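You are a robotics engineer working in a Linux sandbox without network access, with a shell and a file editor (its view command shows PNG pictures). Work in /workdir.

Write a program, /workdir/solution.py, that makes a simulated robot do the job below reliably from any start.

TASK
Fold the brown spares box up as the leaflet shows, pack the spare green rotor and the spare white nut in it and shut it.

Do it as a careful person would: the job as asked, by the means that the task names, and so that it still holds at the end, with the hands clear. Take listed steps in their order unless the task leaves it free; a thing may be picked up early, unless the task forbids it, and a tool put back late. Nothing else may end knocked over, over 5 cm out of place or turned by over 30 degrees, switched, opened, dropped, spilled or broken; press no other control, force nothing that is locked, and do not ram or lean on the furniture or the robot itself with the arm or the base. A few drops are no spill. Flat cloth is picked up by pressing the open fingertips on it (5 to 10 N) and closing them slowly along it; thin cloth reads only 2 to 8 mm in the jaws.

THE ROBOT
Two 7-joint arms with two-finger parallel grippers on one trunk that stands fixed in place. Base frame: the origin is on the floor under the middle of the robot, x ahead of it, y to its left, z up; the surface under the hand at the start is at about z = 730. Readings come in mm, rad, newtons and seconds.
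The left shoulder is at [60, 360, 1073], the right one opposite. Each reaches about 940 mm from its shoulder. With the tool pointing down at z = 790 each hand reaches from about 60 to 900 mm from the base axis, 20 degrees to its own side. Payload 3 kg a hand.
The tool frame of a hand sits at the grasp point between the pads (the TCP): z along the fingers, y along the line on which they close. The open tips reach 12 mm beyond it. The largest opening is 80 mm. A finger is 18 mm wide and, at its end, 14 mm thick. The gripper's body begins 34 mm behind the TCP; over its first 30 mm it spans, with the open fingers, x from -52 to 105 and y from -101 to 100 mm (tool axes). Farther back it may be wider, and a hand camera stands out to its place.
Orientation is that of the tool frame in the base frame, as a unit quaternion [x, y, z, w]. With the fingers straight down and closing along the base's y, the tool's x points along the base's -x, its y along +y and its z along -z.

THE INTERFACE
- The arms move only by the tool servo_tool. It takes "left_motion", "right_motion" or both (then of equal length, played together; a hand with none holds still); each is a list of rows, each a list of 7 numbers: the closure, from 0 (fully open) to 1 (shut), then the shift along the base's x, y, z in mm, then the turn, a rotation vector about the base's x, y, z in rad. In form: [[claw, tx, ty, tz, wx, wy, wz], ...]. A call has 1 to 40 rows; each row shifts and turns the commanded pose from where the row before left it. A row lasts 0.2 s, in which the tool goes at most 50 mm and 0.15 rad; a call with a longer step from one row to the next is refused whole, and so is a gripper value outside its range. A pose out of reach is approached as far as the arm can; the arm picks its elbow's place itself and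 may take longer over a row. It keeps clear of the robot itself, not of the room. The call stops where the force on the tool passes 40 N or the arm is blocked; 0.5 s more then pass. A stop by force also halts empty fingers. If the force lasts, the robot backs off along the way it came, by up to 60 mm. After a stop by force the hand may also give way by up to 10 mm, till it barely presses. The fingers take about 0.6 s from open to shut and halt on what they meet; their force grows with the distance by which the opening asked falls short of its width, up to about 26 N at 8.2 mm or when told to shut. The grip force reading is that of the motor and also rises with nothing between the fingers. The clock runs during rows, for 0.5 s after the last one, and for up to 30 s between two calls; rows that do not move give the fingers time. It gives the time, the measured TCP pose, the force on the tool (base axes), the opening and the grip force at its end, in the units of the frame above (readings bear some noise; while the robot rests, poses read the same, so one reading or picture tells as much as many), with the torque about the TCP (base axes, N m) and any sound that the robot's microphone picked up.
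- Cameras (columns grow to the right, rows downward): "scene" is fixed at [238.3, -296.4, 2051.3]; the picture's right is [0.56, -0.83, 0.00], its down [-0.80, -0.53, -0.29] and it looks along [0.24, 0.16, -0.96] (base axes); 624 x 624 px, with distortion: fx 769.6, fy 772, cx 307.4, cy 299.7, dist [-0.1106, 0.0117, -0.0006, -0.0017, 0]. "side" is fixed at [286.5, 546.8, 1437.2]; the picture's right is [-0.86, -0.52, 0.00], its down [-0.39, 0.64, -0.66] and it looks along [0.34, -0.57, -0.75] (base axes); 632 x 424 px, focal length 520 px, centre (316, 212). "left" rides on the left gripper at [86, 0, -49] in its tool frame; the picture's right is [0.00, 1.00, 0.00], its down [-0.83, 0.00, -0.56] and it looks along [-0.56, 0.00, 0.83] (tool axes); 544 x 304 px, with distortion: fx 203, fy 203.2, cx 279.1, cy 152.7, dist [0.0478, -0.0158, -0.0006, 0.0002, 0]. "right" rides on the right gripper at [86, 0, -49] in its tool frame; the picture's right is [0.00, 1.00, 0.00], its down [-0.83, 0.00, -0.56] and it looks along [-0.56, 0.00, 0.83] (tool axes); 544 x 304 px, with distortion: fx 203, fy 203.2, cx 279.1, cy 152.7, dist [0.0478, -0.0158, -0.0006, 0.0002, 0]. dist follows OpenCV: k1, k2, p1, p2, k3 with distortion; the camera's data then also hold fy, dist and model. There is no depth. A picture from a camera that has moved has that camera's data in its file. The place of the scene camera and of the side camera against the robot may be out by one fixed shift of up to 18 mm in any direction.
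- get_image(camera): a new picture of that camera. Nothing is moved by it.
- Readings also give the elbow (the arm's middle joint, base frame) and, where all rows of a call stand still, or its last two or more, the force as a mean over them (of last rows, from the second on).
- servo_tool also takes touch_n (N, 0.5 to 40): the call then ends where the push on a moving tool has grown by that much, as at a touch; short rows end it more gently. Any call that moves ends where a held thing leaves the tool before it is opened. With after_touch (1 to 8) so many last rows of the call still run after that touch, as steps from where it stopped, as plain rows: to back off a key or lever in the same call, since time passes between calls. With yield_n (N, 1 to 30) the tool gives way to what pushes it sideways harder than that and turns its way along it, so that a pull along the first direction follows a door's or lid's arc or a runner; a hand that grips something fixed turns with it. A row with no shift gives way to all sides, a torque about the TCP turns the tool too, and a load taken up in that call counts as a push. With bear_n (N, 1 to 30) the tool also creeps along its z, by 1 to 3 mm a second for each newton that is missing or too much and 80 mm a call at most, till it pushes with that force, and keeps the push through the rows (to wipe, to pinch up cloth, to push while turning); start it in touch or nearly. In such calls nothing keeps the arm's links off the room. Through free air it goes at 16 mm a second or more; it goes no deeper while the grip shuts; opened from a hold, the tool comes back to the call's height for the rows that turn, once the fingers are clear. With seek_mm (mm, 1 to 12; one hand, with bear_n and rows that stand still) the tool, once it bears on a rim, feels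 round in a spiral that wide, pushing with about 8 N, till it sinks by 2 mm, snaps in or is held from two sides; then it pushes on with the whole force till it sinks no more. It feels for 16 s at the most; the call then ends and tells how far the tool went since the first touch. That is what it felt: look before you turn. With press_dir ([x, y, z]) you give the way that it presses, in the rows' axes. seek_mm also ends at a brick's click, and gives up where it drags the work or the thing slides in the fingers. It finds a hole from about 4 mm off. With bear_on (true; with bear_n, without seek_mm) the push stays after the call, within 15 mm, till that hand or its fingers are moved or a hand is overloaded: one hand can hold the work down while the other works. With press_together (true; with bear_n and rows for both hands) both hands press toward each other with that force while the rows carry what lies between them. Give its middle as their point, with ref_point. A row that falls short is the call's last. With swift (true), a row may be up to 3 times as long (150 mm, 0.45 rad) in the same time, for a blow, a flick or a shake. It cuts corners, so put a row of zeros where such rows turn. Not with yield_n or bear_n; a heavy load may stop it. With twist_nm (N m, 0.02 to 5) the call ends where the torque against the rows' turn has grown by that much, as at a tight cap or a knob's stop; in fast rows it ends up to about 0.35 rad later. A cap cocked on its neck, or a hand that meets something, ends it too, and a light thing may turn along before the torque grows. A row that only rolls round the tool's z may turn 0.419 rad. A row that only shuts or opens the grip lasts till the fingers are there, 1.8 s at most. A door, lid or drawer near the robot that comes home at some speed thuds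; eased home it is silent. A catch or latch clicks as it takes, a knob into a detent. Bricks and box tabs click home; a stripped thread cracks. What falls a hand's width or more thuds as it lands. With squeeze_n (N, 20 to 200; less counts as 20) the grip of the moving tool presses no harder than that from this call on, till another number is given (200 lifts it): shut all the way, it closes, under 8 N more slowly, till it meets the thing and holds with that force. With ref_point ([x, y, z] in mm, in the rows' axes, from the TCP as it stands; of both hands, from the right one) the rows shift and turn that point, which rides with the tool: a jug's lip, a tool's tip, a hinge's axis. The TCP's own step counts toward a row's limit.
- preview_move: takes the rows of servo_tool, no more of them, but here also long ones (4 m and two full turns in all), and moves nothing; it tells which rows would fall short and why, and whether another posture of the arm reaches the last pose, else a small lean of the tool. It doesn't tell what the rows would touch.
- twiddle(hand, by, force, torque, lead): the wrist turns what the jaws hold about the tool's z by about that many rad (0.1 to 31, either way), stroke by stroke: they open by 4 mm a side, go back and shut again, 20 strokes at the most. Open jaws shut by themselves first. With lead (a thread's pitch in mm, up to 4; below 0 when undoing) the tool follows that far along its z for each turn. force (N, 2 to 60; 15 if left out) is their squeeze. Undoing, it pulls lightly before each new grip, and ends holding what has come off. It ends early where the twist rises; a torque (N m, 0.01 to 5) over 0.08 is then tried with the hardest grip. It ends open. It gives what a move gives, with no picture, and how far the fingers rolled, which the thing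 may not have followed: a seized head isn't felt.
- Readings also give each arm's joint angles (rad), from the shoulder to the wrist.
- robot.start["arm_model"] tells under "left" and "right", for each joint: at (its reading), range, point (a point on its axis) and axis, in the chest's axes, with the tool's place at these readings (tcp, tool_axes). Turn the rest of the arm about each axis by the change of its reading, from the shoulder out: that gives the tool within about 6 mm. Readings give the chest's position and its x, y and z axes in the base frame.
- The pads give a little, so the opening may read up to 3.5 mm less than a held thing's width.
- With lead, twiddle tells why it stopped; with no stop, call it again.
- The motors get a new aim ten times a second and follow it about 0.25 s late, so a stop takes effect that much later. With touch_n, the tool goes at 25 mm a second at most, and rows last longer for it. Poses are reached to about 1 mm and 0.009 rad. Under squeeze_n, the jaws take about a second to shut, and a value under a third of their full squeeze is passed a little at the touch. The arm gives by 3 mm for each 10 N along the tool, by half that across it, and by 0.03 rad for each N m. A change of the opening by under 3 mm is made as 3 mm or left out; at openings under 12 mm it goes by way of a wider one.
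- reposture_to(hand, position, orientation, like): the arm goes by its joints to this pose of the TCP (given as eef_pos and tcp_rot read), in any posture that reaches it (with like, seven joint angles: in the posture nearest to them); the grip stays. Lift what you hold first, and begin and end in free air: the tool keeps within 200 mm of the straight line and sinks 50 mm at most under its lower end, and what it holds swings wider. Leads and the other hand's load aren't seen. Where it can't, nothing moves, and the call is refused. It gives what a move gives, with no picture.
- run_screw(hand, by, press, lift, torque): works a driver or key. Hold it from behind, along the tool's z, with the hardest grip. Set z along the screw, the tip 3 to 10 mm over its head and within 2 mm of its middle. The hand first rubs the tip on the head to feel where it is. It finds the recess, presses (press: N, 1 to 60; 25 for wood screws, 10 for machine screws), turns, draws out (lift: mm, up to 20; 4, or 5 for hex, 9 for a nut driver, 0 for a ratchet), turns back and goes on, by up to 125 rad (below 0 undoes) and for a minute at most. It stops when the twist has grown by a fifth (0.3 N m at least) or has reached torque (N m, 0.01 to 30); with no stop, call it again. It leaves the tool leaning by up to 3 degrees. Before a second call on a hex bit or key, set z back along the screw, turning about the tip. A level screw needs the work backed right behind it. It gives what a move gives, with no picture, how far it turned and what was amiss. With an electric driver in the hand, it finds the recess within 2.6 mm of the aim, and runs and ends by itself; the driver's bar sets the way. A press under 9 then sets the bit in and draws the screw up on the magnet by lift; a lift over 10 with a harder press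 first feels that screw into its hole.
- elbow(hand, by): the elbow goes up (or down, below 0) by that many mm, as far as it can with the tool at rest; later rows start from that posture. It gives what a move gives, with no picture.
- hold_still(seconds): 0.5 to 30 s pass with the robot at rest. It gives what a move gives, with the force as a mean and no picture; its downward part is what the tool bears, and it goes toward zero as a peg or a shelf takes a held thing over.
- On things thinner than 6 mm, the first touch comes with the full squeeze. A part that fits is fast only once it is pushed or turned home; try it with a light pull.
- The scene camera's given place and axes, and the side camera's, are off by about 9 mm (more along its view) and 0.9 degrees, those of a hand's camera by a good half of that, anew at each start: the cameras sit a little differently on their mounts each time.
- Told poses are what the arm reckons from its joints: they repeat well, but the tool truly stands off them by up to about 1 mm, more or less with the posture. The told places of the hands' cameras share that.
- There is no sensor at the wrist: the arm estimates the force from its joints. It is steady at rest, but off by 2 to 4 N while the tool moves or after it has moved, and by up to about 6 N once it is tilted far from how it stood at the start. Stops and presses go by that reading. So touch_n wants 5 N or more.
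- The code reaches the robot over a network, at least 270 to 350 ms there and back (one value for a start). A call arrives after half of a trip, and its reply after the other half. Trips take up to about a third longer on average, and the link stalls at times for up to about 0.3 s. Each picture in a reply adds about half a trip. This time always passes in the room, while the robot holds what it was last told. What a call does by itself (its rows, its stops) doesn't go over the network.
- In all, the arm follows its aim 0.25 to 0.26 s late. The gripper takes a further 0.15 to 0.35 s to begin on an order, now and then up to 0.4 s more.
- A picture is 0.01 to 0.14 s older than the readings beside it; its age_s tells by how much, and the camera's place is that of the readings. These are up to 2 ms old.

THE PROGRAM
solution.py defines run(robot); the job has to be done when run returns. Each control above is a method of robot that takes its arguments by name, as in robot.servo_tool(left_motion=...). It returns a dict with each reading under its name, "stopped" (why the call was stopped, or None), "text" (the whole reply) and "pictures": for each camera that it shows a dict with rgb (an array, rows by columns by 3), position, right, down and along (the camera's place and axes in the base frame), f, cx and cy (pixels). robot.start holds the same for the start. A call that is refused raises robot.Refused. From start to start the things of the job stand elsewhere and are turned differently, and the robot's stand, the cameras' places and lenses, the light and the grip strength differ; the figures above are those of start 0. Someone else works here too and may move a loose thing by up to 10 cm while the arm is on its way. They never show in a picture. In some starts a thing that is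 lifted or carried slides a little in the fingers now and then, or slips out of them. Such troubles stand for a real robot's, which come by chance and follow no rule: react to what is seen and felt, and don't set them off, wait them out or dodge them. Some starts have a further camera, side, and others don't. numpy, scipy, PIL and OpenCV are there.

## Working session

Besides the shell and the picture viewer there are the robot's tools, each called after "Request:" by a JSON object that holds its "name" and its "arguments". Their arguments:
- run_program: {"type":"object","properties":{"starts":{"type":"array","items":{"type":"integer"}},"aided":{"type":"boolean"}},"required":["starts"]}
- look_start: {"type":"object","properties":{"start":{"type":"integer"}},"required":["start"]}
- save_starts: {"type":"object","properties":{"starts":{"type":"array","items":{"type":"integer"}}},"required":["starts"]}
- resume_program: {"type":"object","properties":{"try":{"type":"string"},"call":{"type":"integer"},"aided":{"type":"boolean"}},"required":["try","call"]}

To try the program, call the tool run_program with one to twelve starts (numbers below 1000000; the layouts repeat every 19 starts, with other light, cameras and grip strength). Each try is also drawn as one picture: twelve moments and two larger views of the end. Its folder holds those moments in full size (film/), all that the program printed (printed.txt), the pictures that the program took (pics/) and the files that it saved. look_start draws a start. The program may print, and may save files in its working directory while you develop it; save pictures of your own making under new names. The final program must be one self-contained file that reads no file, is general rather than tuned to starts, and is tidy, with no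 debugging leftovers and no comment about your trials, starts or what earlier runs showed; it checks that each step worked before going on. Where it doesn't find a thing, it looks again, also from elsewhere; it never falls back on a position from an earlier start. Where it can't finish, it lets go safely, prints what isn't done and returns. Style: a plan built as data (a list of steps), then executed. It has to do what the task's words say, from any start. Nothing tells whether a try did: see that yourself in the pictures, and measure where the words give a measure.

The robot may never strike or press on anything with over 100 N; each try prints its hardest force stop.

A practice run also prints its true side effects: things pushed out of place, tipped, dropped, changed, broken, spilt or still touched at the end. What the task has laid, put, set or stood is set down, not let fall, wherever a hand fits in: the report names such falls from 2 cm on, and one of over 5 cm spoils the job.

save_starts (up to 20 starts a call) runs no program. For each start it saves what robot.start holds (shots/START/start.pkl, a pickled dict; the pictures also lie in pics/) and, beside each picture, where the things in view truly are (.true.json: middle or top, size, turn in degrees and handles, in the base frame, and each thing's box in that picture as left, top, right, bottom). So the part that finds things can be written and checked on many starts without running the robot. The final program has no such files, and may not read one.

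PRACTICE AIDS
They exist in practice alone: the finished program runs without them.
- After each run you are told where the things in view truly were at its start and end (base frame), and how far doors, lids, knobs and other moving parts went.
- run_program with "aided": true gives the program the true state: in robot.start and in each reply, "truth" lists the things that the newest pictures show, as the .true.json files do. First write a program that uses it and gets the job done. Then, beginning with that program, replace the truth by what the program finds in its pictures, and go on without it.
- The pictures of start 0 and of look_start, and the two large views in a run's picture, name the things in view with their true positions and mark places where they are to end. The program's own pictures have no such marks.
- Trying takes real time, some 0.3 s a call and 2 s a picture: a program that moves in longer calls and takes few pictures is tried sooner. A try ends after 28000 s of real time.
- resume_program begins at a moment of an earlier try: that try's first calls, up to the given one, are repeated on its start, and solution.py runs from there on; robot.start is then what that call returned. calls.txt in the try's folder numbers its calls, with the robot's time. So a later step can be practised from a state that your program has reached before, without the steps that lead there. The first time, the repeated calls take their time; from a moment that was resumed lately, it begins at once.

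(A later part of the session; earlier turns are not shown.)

```bash
cd /workdir && sed -n 1,300p src/d_steps.py
```

```text
# ------------------------------------------------------------------------------------- moves about the box

CRUISE = 125
STIFFNESS = 2.6

# Places to look from, in the base frame: for the blank (with the hand's yaw), and for the spares.
SURVEY = ({'left': (470, 230, 950, 0), 'right': (500, -100, 950, 0)},
          {'left': (520, 320, 960, -90), 'right': (520, -150, 950, 90)})
SURVEY_SHIFTS = ((0, 0), (50, 60), (30, -60))
SEARCH = ((510, -200, 960), (500, -380, 950), (440, -140, 930), (600, -60, 950))
CLOSE_UPS = ((0, 0, 140), (-40, 0, 160), (0, 40, 150), (20, 20, 120))


def picking(place):
    """The right hand's turn over the spares: the farther to the right, the more its short side is that way."""
    return tool(np.interp(place[1], (-440, -250), (-90, -20)))


class Job:
    """The arms, the eyes and what is known about the box; poses are given in the box frame."""

    def __init__(self, robot):
        self.arms = Arms(robot)
        self.eyes = Eyes(self.arms)
        self.box = self.views = None

    def go(self, hand, *poses, **options):
        self.go_both({hand: poses}, **options)

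    def go_both(self, paths, **options):
        self.arms.play({hand: [self.box.carry(pose) for pose in poses] for hand, poses in paths.items()}, **options)

    def in_box_frame(self, pose):
        return Pose(self.box.from_base(pose.position), turn('z', -self.box.yaw) * pose.rotation, pose.opening)

    def aim(self, hand):
        return self.in_box_frame(self.arms.aim[hand])

    def felt(self, hand, at=(0, 0)):
        """Where a place on the finger tips is, by the arm's readings."""
        pose = self.in_box_frame(self.arms.pose(hand))
        return pose.position + pose.rotation.apply([*at, TIP])

    def hover(self, hand, goal, tuck=0):
        """Go straight up and then across, to above the goal."""
        if self.aim(hand).position[2] < CRUISE - 1:
            self.go(hand, raised(self.aim(hand), CRUISE))
        self.arms.fly(hand, self.box.carry(raised(goal, CRUISE)), tuck)

    def reach(self, hand, goal, tuck=0):
        self.hover(hand, goal, tuck)
        self.go(hand, raised(goal, CRUISE), raised(goal, goal.position[2] + 15), goal)

    def press(self, hand, touching, force, brace=(0, 0)):
        """Aim ever deeper than a pose that about touches, till the hand bears down so hard; tells if it does."""
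        idle = self.arms.force(hand)[2]
        inward = self.box.from_base([60, 360 * OUTWARD[hand], TABLE_Z + touching.position[2]]) - touching.position
        give = np.array([*np.multiply(brace, 0.25), -1]) + 0.3 * inward / np.linalg.norm(inward)
        depth, missing = 0.0, force
        while missing > 4 and depth < 16:
            depth += min(missing / STIFFNESS, 10)
            self.go(hand, touching._replace(position=touching.position + depth * give), step=3.5)
            missing = force - (self.arms.force(hand)[2] - idle)
        return missing < force / 2

    def bear_down(self, hand, point, rotation, opening=80.0, at=(0, 0), force=24.0, brace=(0, 0)):
        """Press the finger tips on the card and leave them there, braced against the push that is to come."""
        borne = self.press(hand, tip(point, rotation, opening, at), force, brace)
        if not borne or abs(self.felt(hand, at)[2] - point[2]) > 6:
            raise Trouble('the card is not where the hand was to hold it')

    def pin(self, hand, point, rotation, opening=80.0, at=(0, 0), tuck=0, **push):
        self.reach(hand, tip(np.add(point, (0, 0, 8)), rotation, opening, at), tuck=tuck)
        self.bear_down(hand, point, rotation, opening, at, **push)

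    def take_wall(self, hand, grip, wide):
        self.reach(hand, grip._replace(opening=wide))
        self.go(hand, *pause(grip))
        if not self.arms.holds(hand):
            raise Trouble('the fingers missed the wall')

    def leave_wall(self, hand, grip, wide):
        loose = grip._replace(opening=wide)
        self.go(hand, *pause(loose), raised(loose, 80), step=15)

    def lift_off(self):
        """Lift both hands and part them or, if one arm is in the other's way, take each by itself up and outward."""
        def above(hand, out, ahead=0):
            pose = raised(self.aim(hand), CRUISE)
            return pose._replace(position=pose.position + (ahead, out * OUTWARD[hand], 0))
        for hand in HANDS:
            if self.arms.holds(hand) and self.aim(hand).opening < 20:
                with suppress(Trouble):
                    self.go(hand, self.aim(hand)._replace(opening=min(self.arms.opening(hand) + 14, 80)))
        try:
            self.go_both({'left': [above('left', 0), above('left', 80)], 'right': pause(above('right', 0), 2)})
        except Trouble:
            for hand in 2 * HANDS:
                with suppress(Trouble):
                    self.go(hand, above(hand, 25, ahead=40 * (self.arms.aim[hand].position[0] < 420)))

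    def stand_back(self, lid_up):
        """Lift both hands off and take them to where their cameras see the whole box, and no panel edge-on."""
        self.lift_off()
        places = {'left': (510, 260, 260) if lid_up else (510, 300, 180), 'right': (400, -140, 180)}
        views = {hand: tip((max(0, nearest - self.box.x), v, z), own(hand), 80)
                 for hand, (nearest, v, z) in places.items()}
        for hand in sorted(HANDS, key=lambda h: -OUTWARD[h] * (views[h].position - self.aim(h).position)[1]):
            self.hover(hand, views[hand])
        self.go_both({hand: pause(views[hand], 2) for hand in HANDS})

    def park_right(self, place):
        self.arms.fly('right', Pose(np.array(place, float), picking(place), 80))

    def pictures_from(self, places, shift):
        for hand, (x, y, z, yaw) in places.items():
            self.arms.fly(hand, Pose(np.array([x + shift[0], y + shift[1], z], float), tool(yaw), 80))
        return {hand: self.arms.picture(hand) for hand in HANDS}

    def survey(self):
        """Find the blank, from other places again if need be."""
        for shift in SURVEY_SHIFTS:
            rounds = [self.pictures_from(places, shift) for places in SURVEY]
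            self.box = self.eyes.calibrate(rounds, searched=Box(530, 2 * shift[1], 0))
            if self.box:
                return
        raise Trouble('the flat blank is nowhere to be seen')

    def look(self, expected):
        """Stand back and fit the box to what the hands see; if that fails, look from higher up."""
        for _ in range(2):
            with suppress(Trouble):
                self.stand_back(lid_up=self.box.folded(expected).lid_slope > 15)
                break
        views = [self.eyes.view(hand) for hand in HANDS]
        for shift in (*SURVEY_SHIFTS, None):
            box = fit_box(views, self.box, expected)
            if fit_quality(views, box) > GOOD_FIT:
                self.box, self.views = box, views
                return
            if shift:
                views = [self.eyes.view(*shot) for shot in self.pictures_from(SURVEY[1], shift).items()]
        raise Trouble('the box is nowhere to be seen')

    def find(self, spare):
        """Look for a spare from high up and then from close by, from one place after another."""
        def seen_from(place, middle, reach):
            self.park_right(place)
            return spot(self.eyes.view('right'), spare.likeness, (*middle[:2], TABLE_Z + spare.seen_at), reach)
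        for place in SEARCH:
            seen = seen_from(place, (520, -130), (260, 420))
            for dx, dy, z in CLOSE_UPS if seen is not None else ():
                closer = seen_from((seen[0] + dx, seen[1] + dy, TABLE_Z + z), seen, (110, 110))
                if closer is not None:
                    if np.linalg.norm(closer - seen) < 25:
                        return closer
                    seen = closer
        raise Trouble(f'the {spare.name} is nowhere to be seen')

    def packed(self, spare):
        seen = spot(self.views[1], spare.likeness, self.box.origin + (0, 0, spare.seen_at), (110, 110))
        return seen is not None and np.all(abs(self.box.from_base(seen)[:2]) < 82)


class Edge:
    """The free edge of a panel, worked by a shut hand; places are (distance out from the crease, height)."""

    def __init__(self, job, hand, crease, outward, length, rotation):
        self.job, self.hand, self.length, self.rotation = job, hand, length, rotation
        self.crease, self.outward = np.array(crease, float), np.array(outward, float)
        self.floor, self.lowest = 0.0, 6.0

    def pose(self, out, z):
        return tip((*(self.crease + out * self.outward), z), self.rotation, at=nose(self.rotation, -self.outward))

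    def felt(self):
        place = self.job.felt(self.hand, nose(self.rotation, -self.outward))
        return (place[:2] - self.crease) @ self.outward, place[2]

    def go(self, *places, **options):
        self.job.go(self.hand, *[self.pose(*place) for place in places], **options)

    def engage(self):
        """Feel the card's height, skim the table up to the edge and press on it."""
        length = self.length
        self.job.reach(self.hand, self.pose(length - 22, 9))
        self.go((length - 22, 0.5), step=3)
        skim = self.felt()[1] - CARD + 0.7
        self.floor = skim + 1.2
        self.go((length - 22, 9), (length + 6, 9), (length + 6, self.floor), step=10)
        for _ in range(3):
            error = self.felt()[1] - skim
            if abs(error) < 0.25:
                break
            self.floor -= error
            self.go((length + 6, self.floor))
        for push in (3, 5, 7, 9):
            self.go((length - push, self.floor + 0.3), step=3)
            if self.felt()[0] > length - push + 1.7:
                break
        return self.felt()[0] - length

    def pry(self, top=40):
        """Lift the flat panel by the friction on its edge, so that it stays a little raised."""
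        self.crease = self.crease + self.outward * self.engage()
        length, self.lowest = self.length, self.floor + 0.8
        arc = [(length - 3.6 - 2.5 * sin(a)) * np.array([cos(a), sin(a)]) for a in np.linspace(0, top, 8)]
        self.go(*[(out, self.floor + z) for out, z in arc], step=10)
        self.go((length + 10, length * sin(top)), step=20)

    def lift(self, angle):
        """End up outside a panel that is raised, if it isn't yet."""
        if angle < 22:
            self.pry()
        else:
            self.job.reach(self.hand, self.pose(self.length + 10, 30))

    def sweep(self, stop, dig, last_step=10):
        """Get behind the raised panel, push it over to this angle and let it come back."""
        length, lowest, reach = self.length, self.lowest, self.length - 7

        def place(a):
            if a <= 85:
                return length * cos(a) + 1.5 * sin(a) - 3.5, max(lowest, length * sin(a) - 5.5)
            return reach * cos(a) - sin(a), 1.5 + reach * sin(a) - 1.5 * cos(a) - dig * max(0, -cos(a))
        self.go((length + 10, 30), (length + 8, lowest + 6), step=20)
        self.go((length + 6, lowest), (length, lowest), *map(place, np.arange(10, stop - 45, 10)), step=10)
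        self.go(*map(place, np.linspace(stop - 46, stop, 5)[1:]), step=last_step)
        self.go(*map(place, np.arange(stop, 88, -15)), (15, length - 3), (15, length + 30), step=14)


# ---------------------------------------------------------------------------------------------- the steps

def near_side_hands(box):
    """The hand that reaches the near side without crossing the other arm, and the other one."""
    return HANDS if box.yaw < 8 else HANDS[::-1]


def slide(job, home):
    """Take the box by a wall that stands and move it to where it lies square and has room."""
    if job.box.angles['front wall'] > 75:
        hand, grip, wide = 'right', tip((0, -85.5, 32), tool(180)), 34
    else:
        hand = near_side_hands(job.box)[0]
        grip, wide = tip((-96.5, 20 * OUTWARD[hand], 26), own(hand)), 60
    job.take_wall(hand, grip, wide)
    way = [Box(*place) for place in between([(box.x, box.y, box.yaw) for box in (job.box, home)], 6)]
    job.arms.play({hand: [box.carry(grip) for box in way]}, step=15, swing=0.06)
    job.box = home
    job.leave_wall(hand, grip, wide)


def fold_side(job, s):
    """The holder's palm must stay clear of the side that is swept over and of the one that already stands."""
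    if s == NEAR:
        worker, holder = near_side_hands(job.box)
        job.pin(holder, (55, 28 * OUTWARD[holder], CARD), own(holder, 16), at=(TIP_HALF_WIDTH, 0), brace=(s, 0))
    else:
        worker = 'right'
        job.pin('left', (-76, 30, CARD), tool(), brace=(s, 0))
    edge = Edge(job, worker, (96.5 * s, (20 if s == NEAR else 45) * OUTWARD[worker]), (s, 0), 48.5, own(worker, 12))
    edge.lift(job.box.angles[f'{END[s]} side'])
    edge.crease[1] = 45 * OUTWARD[worker]
    edge.sweep(176, dig=2, last_step=0.9)


# The way of the finger tips (u, v, z) round the far back ear; the other ears' are its mirror images.
EAR_SWING = [(128, 82, 34), (126, 120, 33), (110, 138, 31), (89, 143, 30), (70, 130, 30), (62, 113, 32), (61, 99, 36),
             (58, 88, 38), (54, 73, 38), (58, 55, 35), (68, 50, 35), (77, 50, 35)]
EAR_RELEASE = [(68, 50, 35), (58, 55, 35), (52, 73, 35), (55, 99, 35), (58, 125, 35), (60, 132, 90)]


def turn_ears(job, where, enough=80):
    """Push each ear right round, so that it comes back to square; the fingers rise to keep its tip off the crease."""
    (worker, holder), toward = (HANDS, 1) if where == 'back' else (HANDS[::-1], -1)
    if job.box.angles['front wall'] > 75:
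        job.pin(holder, (0, -86, 51), own(holder, 10), force=15)
    else:
        job.pin(holder, (0, -toward * 124, CARD), own(holder), 60, force=17)
    for s in (NEAR, FAR):
        if job.box.angles[f'{END[s]} {where} ear'] < enough:
            swing, release = ([tip((s * u, toward * v, z), own(worker)) for u, v, z in way]
                              for way in (EAR_SWING, EAR_RELEASE))
            job.reach(worker, swing[0])
            job.go(worker, *swing[1:], step=12, restarts=0)
            job.go(worker, *release, step=15)


TAB_U = 50


def astride(v, z, opening=44, face='inner', lean=0):
    """The jaws across the front wall, placed by a face of the finger on the lid's side or by the other finger."""
    side = np.sign(nose(tool(180), (0, 1))[1])
    offset = {'outer': opening / 2 + FINGER, 'inner': opening / 2, 'other': -opening / 2}[face]
    return tip((TAB_U, v, z), tool(180, lean), opening, (0, side * offset))


def behind(wall, top, inner, below=5, back=0, opening=44):
    """The back of a finger on the inner wall, so far below its edge."""
```

```bash
cd /workdir && sed -n 300,530p src/d_steps.py; cat src/e_plan.py
```

```text
    """The back of a finger on the inner wall, so far below its edge."""
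    steep = wall + top + inner < 90
    place = front_chain(wall, top, inner, 49.5) - (0, below) if steep else front_chain(wall, top, inner, 49.5 - below)
    return astride(*(place + 2 * np.array([cos(wall), -sin(wall)]) - (back, 0)), opening, 'outer')


def lift_inner_wall(job):
    """Raise the flat strip by the friction on its edge and bend it up from below; tells the folds it keeps."""
    edge = Edge(job, 'right', (0, -89), (0, -1), 105, tool(180))
    found = edge.engage() + 105
    rise = (5.5, 0), (5.5, 6), (5.5, 13), (6.5, 26), (12, 42), (19, 54)
    edge.go(*[(found - push, edge.floor + z) for push, z in rise], step=10)
    edge.go((111, 54), (111, 8), step=15)
    start = astride(-200, 3, face='outer')
    job.go('right', start._replace(opening=0), *pause(start), step=15)
    under = (-189, edge.floor + 0.6), (-188, 9), (-186, 19)
    job.go('right', *[astride(v, z, face='outer') for v, z in under], step=6)
    job.go('right', *[behind(*folds) for folds in ((15, 12, 10), (21, 19, 14), (26, 32, 14), (24, 48, 14))], step=10)
    return 6, 22


def crease_front_wall(job, wall, top):
    """Push the inner wall upright, take it by its edge and lead the front wall up; tells the folds they keep."""
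    v, z = front_chain(wall, top, 0, 49.5)
    way = [(v, max(z - 12, 12))] + [place for place in ((-176, 40), (-160, 53), (-137, 60)) if place[0] > v + 8]
    job.reach('right', astride(v - 16, way[0][1], 60, 'other'))
    job.go('right', *[astride(*place, 60, 'other') for place in way], step=10)
    job.go('right', *[astride(*way[-1], opening, 'other') for opening in (50, 40, 30, 20, 12)])
    arc = [astride(-90 - 48 * cos(a), 60 + 48 * (sin(a) - sin(20)) + 4 * (a > 20), 0) for a in range(20, 71, 10)]
    job.go('right', *pause(arc[0]), *arc, step=4, squeeze_n=20)
    job.go('right', *pause(arc[-1]._replace(opening=44)))
    return 28, 27


def push_front_wall_over(job, wall, top):
    """Push the wall up against the sides and the inner wall over, and walk that finger out to its edge."""
    rise = between([(wall, top, 0, 14), (90, min(top + 10, 78), 8, 16)], 4)
    over = between([rise[-1], (90, 79, 12, 7)], 3)
    job.reach('right', behind(wall, top, 0, 14, back=25, opening=64))
    job.go('right', *[behind(*place, opening=64) for place in ((wall, top, 0, 14), *rise, *over)], step=8)
    job.go('right', astride(-47, 44, 62), astride(-43, 36, 57), step=4)


def gather_front_wall(job):
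    """Stand a wall that is creased all through up again, and come down on the inner wall."""
    job.reach('right', astride(-142, 24, 80, 'other', lean=30))
    job.go('right', astride(-115, 27, 80, 'other', lean=30), astride(-93, 42, 80, 'other', lean=30), step=8)
    job.go('right', *[astride(-93, 42, opening, 'other', lean=30) for opening in (70, 60, 52, 52)])
    job.go('right', astride(-95, 34, 51, 'other'), step=6)


def seat_front_wall(job, hand, loose):
    """With the fingers loose on both sides of the wall, the palm presses its top square."""
    job.press(hand, loose._replace(position=loose.position - (0, 0, 2)), 36)
    job.go(hand, loose, step=5)


def lock_front_wall(job):
    """A pinch brings the tabs to their slots, one finger keeps them there, and the palm clicks them in."""
    pinched, loose = (tip((TAB_U, -85.5, 8), tool(180), opening) for opening in (0, 22))
    job.go('right', astride(-46, 29, 50), astride(-50, 22, 42), step=4, restarts=4)
    closing = (-53, 15, 39), (-56, 10, 36), (-61, 6, 30), (-68, 6.5, 22), (-75, 7.5, 13)
    job.go('right', *[astride(*place) for place in closing], step=3, restarts=4)
    for squeeze in (2.6, 3.5, 1.8):
        job.go('right', *pause(pinched))
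        if not job.arms.holds('right'):
            raise Trouble('the fingers missed the wall')
        outside = job.felt('right')[1] - job.arms.opening('right') / 2
        job.press('right', pinched, 27)
        bearing = job.aim('right')._replace(opening=loose.opening)
        job.go('right', *[raised(bearing, bearing.position[2] + rise) for rise in (1, 1.2, 1.4, 1.6)])
        against = astride(outside + 3 * CARD - squeeze, 8, loose.opening)
        job.go('right', loose, against, step=3)
        job.press('right', against, 32)
        job.go('right', against, loose, step=5)
        if job.arms.clicks:
            return seat_front_wall(job, 'right', loose)


def roll_front_wall(job):
    """Roll the front wall over the ears, from however far it is creased by now."""
    job.pin('left', (-17, 120, CARD), tool(), force=23, brace=(0, -1))
    wall, top = job.box.angles['front wall'], job.box.angles['wall top'] + job.box.angles['inner wall']
    if wall + top < 22:
        wall, top = lift_inner_wall(job)
    if wall < 20:
        wall, top = crease_front_wall(job, wall, top)
    try:
        if wall > 38 and top > 72:
            gather_front_wall(job)
        else:
            push_front_wall_over(job, wall, top)
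        lock_front_wall(job)
    finally:
        wide = job.aim('right')._replace(opening=78)
        job.go('right', *pause(wide), raised(wide, CRUISE), step=20)


def rolled(angle, opening=0.0):
    """The left hand on the front wall, with the tray rolled up by this angle about the back wall's crease."""
    grip, crease, roll = tip((0, -85.5, 32), tool(), opening), np.array([0, 89, CARD / 2]), turn('x', -angle)
    return Pose(crease + (0, 0, sin(angle)) + roll.apply(grip.position - crease), roll * grip.rotation, opening)


def fold_back_wall(job):
    """Roll the tray up by its front wall, so that the table folds the back wall against the sides, and lower it."""
    def roll_to(angle):
        now = -job.aim('left').rotation.as_euler('yxz', degrees=True)[1]
        job.go('left', *map(rolled, np.linspace(now, angle, 2 + int(abs(angle - now) / 4))[1:]), step=16, squeeze_n=20)

    job.park_right(SEARCH[1])
    job.take_wall('left', rolled(0), 34)
    try:
        roll_to(48)
        jaws_prised_open = job.arms.opening('left') > DOUBLE_WALL + 0.8
        if not jaws_prised_open:
            roll_to(87)
    finally:
        roll_to(0 if job.arms.holds('left') else 20)
    loose = tip((0, -85.5, 8), tool(), 22)
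    job.go('left', *pause(rolled(0, loose.opening)), loose, step=8)
    seat_front_wall(job, 'left', loose)
    if jaws_prised_open:
        job.look({'back wall': 0, 'lid': 8})
        turn_ears(job, 'back', enough=180)
        raise Trouble('a back ear was in the way')


def pin_lid(job, u, brace):
    """Press the lid, which the creased back wall holds up, down along its arc and pin it."""
    hold = dict(rotation=own('right', 18), opening=70, at=(TIP_HALF_WIDTH, 0))
    way = [tip((u, *lid_chain(wall, 0, 33, -CARD / 2)), **hold)
           for wall in np.linspace(job.box.angles['back wall'] + 8, 6, 5)]
    job.reach('right', way[0])
    job.go('right', *way, step=10)
    job.bear_down('right', (u, 170, CARD), brace=brace, **hold)


def fold_wing(job, s):
    pin_lid(job, -15 * s, (s, 0))
    edge = Edge(job, 'left', (92 * s, 268), (s, 0), 41, own('left', 12))
    edge.lift(job.box.angles[f'{END[s]} wing'])
    edge.sweep(172, dig=4)


def fold_flap(job):
    """The flap is left short of square: its spring against the front wall is what keeps the lid shut."""
    pin_lid(job, 0, (0, 1))
    edge = Edge(job, 'left', (0, 305.6), (0, 1), 40.4, tool())
    edge.lift(job.box.angles['flap'])
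    edge.rotation, edge.lowest = own('left', 12), 6
    edge.sweep(128, dig=2)


Spare = namedtuple('Spare', 'name likeness seen_at width height grip place')
ROTOR = Spare('rotor', rotor_likeness, 26, 32, 24, 11, (-27, 0))
NUT = Spare('nut', nut_likeness, 15, 28, 18, 11, (56, 0))


def pack(job, spare):
    """Feel for the spare's top, take it by its sides and set it down in the box."""
    seen = job.find(spare)
    hand, found, wide = 'right', job.box.from_base(seen), spare.width + 22

    def pose(z, opening=0.0):
        return tip((*found[:2], z), turn('z', -job.box.yaw) * picking(seen), opening)

    def inside(z):
        return tip((*spare.place, z), tool(-20))
    job.reach(hand, pose(spare.height + 18))
    if not job.arms.touch(hand, 22):
        raise Trouble(f'the {spare.name} is not where it was seen')
    top = job.felt(hand)[2]
    job.go(hand, pose(top + 8), pose(top + 8, wide), pose(top - spare.grip, wide), step=8)
    job.go(hand, *pause(pose(top - spare.grip), 3), squeeze_n=20)
    if abs(job.arms.opening(hand) - spare.width) > 10:
        raise Trouble(f'the fingers missed the {spare.name}')
    down = CARD + spare.height - spare.grip
    try:
        job.go(hand, pose(down + 62), inside(down + 62), inside(down + 12), step=20, squeeze_n=20)
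    finally:
        if job.arms.holds(hand):
            job.arms.touch(hand, 78)
    loose = job.aim(hand)._replace(opening=spare.width + 10)
    job.go(hand, loose, raised(loose, 80), step=15)


def on_lid(wall, lid, along=115, off=CARD / 2):
    """The shut left hand on the lid's outer face."""
    rotation = own('left', np.interp(wall + lid, (115, 150), (40, 18)))
    corner = TIP_HALF_WIDTH * abs(rotation.apply([1, 0, 0]) @ (0, sin(wall + lid), -cos(wall + lid)))
    return tip((30, *lid_chain(wall, lid, along, off + corner)), rotation)


def push_lid_over(job, wall, lid):
    """Push from behind till the back wall stands; a lid that is creased already has to be pushed near its hinge."""
    if lid < 20:
        job.pin('right', (-15, -86, 51), own('right', 25), 60, at=(TIP_HALF_WIDTH, 0), force=20, tuck=30)
        way = [(35, 20, 145), (50, 25, 138), (65, 30, 130), (80, 33, 125), (88, 35, 125)]
        way = [(wall, lid, 150)] + [place for place in way if sum(place[:2]) > min(wall + lid + 10, 120)]
    else:
        job.reach('right', tip((-15, -96, 42), own('right', 30), 60, at=(-TIP_HALF_WIDTH, 0)), tuck=30)
        way = [(wall, lid, 22), (90, lid + 8, 20), (92, 50, 30), (92, 52, 60), (92, 53, 115)]
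    job.go('left', tip((0, 340, 200), own('left', 20)), on_lid(wall, lid, way[0][2] + 45, 30), on_lid(*way[0], 22))
    job.go('left', *[on_lid(*place) for place in between(way, 3)], step=14)
    return way[-1][1]


def tuck_flap_in(job, lid):
    """The left hand lowers the lid while the right one lets go of the box and turns the flap in."""
    def tucker(v, z):
        return tip((-15, v, z), own('right', 25), 60, at=(-TIP_HALF_WIDTH, 0))
    held = job.aim('right')
    job.go('right', raised(held, held.position[2] + 18), tucker(-130, 76), step=10)
    job.go('left', *[on_lid(90, a) for a in (41, 45, 51, 55, 61, 65, 68, 72) if a > lid], step=10, restarts=0)
    job.go('right', tucker(-74, 74), step=8)
    job.go_both({'left': [on_lid(90, 76), on_lid(90, 80)], 'right': [tucker(-74, 65), tucker(-77, 62)]}, step=5)
    job.go('right', tucker(-108, 70), tucker(-115, 90), step=10)


def shut_lid(job):
    wall, lid = job.box.angles['back wall'], job.box.angles['lid']
    if wall + lid < 166:
        tuck_flap_in(job, push_lid_over(job, wall, lid))
    else:
        job.reach('left', on_lid(90, 74))
    job.go('left', *[on_lid(90, a) for a in (84, 87, 90, 92)], step=5)
    job.go('left', raised(job.aim('left'), 90), step=5)
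# ----------------------------------------------------------------------------------------------- the plan

Step = namedtuple('Step', 'name action room folds check', defaults=(None, {}, lambda job: True))
Fold = namedtuple('Fold', 'least usual most')

BLANK = (-138, 150, -191, 346)
SIDE_ROOM = room(428, BLANK, (150, 243, -150, 10))
FRONT_ROOM = room(440, BLANK, (150, 180, -225, -30), (-12, 12, -230, -191), (38, 62, -272, -191))
TRAY_AND_LID = (-125, 135, -95, 380)
BACK_ROOM = room(470, BLANK, (135, 180, 30, 225))
FAR_WING_ROOM = room(490, TRAY_AND_LID, (135, 245, 216, 375))
NEAR_WING_ROOM = room(522, TRAY_AND_LID)
LID_ROOM = room(490, TRAY_AND_LID)

RAISED, SPLAYED, SQUARE, TUCKABLE = Fold(80, 90, 110), Fold(-70, -38, 30), Fold(78, 90, 105), Fold(52, 68, 125)
HIDDEN = Fold(45, 90, 125)
SPRUNG_BACK = {'back wall': Fold(12, 28, 125), 'lid': Fold(-15, -2, 125)}

PLAN = [
    Step('stand the near side up', partial(fold_side, s=NEAR), None,
         {'near side': RAISED, 'near front ear': SPLAYED, 'near back ear': SPLAYED}),
    Step('stand the far side up', partial(fold_side, s=FAR), SIDE_ROOM,
         {'far side': RAISED, 'far front ear': SPLAYED, 'far back ear': SPLAYED}),
    Step('turn the back ears in', partial(turn_ears, where='back'), BACK_ROOM,
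         {'near back ear': SQUARE, 'far back ear': SQUARE}),
    Step('turn the front ears in', partial(turn_ears, where='front'), FRONT_ROOM,
         {'near front ear': SQUARE, 'far front ear': SQUARE}),
    Step('roll the front wall over the ears', roll_front_wall, FRONT_ROOM,
         {'front wall': SQUARE, 'wall top': HIDDEN, 'inner wall': HIDDEN, 'near side': SQUARE, 'far side': SQUARE,
          'near front ear': HIDDEN, 'far front ear': HIDDEN}, check=lambda job: job.arms.clicks > 0),
    Step('fold the back wall', fold_back_wall, FAR_WING_ROOM, SPRUNG_BACK, check=lambda job: job.box.lid_slope > 20),
    Step('bend the far wing up', partial(fold_wing, s=FAR), FAR_WING_ROOM, {**SPRUNG_BACK, 'far wing': SQUARE}),
    Step('bend the near wing up', partial(fold_wing, s=NEAR), NEAR_WING_ROOM, {**SPRUNG_BACK, 'near wing': SQUARE}),
    Step('bend the flap up', fold_flap, LID_ROOM, {**SPRUNG_BACK, 'flap': TUCKABLE}),
    Step('pack the rotor', partial(pack, spare=ROTOR), check=lambda job: job.packed(ROTOR)),
    Step('pack the nut', partial(pack, spare=NUT), check=lambda job: job.packed(NUT)),
    Step('shut the lid', shut_lid, None, {'back wall': Fold(80, 89, 100), 'lid': Fold(82, 92, 105)},
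         check=lambda job: job.box.lid_slope > 174),
]
TRIES = 5


def make_room(job, steps):
    """Slide the box if it lies askew or the first of these steps would be cramped; the later ones have a say."""
    def cost(home):
        first, *later = (max(job.eyes.crowding(needed, home), -12) for needed in rooms)
        off_centre = np.hypot(home.x - 510, home.y - 20)
        return first + sum(6 if lack > -3 else 0.1 * lack for lack in later) + 0.01 * off_centre
    rooms = list({id(step.room): step.room for step in steps if step.room}.values())
    home = min((Box(x, y, 0, job.box.angles) for x in range(420, 615, 5) for y in range(-35, 125, 5)), key=cost)
    bearable = max(0, job.eyes.crowding(rooms[0], home) + 6)
    for _ in range(3):
        if abs(job.box.yaw) < 6 and job.eyes.crowding(rooms[0], job.box) <= bearable:
            return
        slide(job, home)
        job.look({})


def done(job, step):
    return all(fold.least <= job.box.angles[name] <= fold.most for name, fold in step.folds.items()) and step.check(job)


def carry_out(job, steps):
    """Do the first of these steps, and again if the pictures don't show it done."""
    step = steps[0]
    for _ in range(TRIES):
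        try:
            if step.room:
                make_room(job, steps)
            step.action(job)
        except Trouble as trouble:
            print(f'While trying to {step.name}: {trouble}')
        job.look({name: fold.usual for name, fold in step.folds.items()})
        if done(job, step):
            return
    raise Trouble(f'could not {step.name}')


def run(robot):
    job, steps = Job(robot), list(PLAN)
    try:
        job.survey()
        while steps:
            carry_out(job, steps)
            steps.pop(0)
        print('The box is folded, packed and shut.')
    except Trouble as trouble:
        if job.box:
            with suppress(Trouble):
                job.lift_off()
        print(f'Stopped: {trouble}. Not done: {"; ".join(step.name for step in steps)}.')
```

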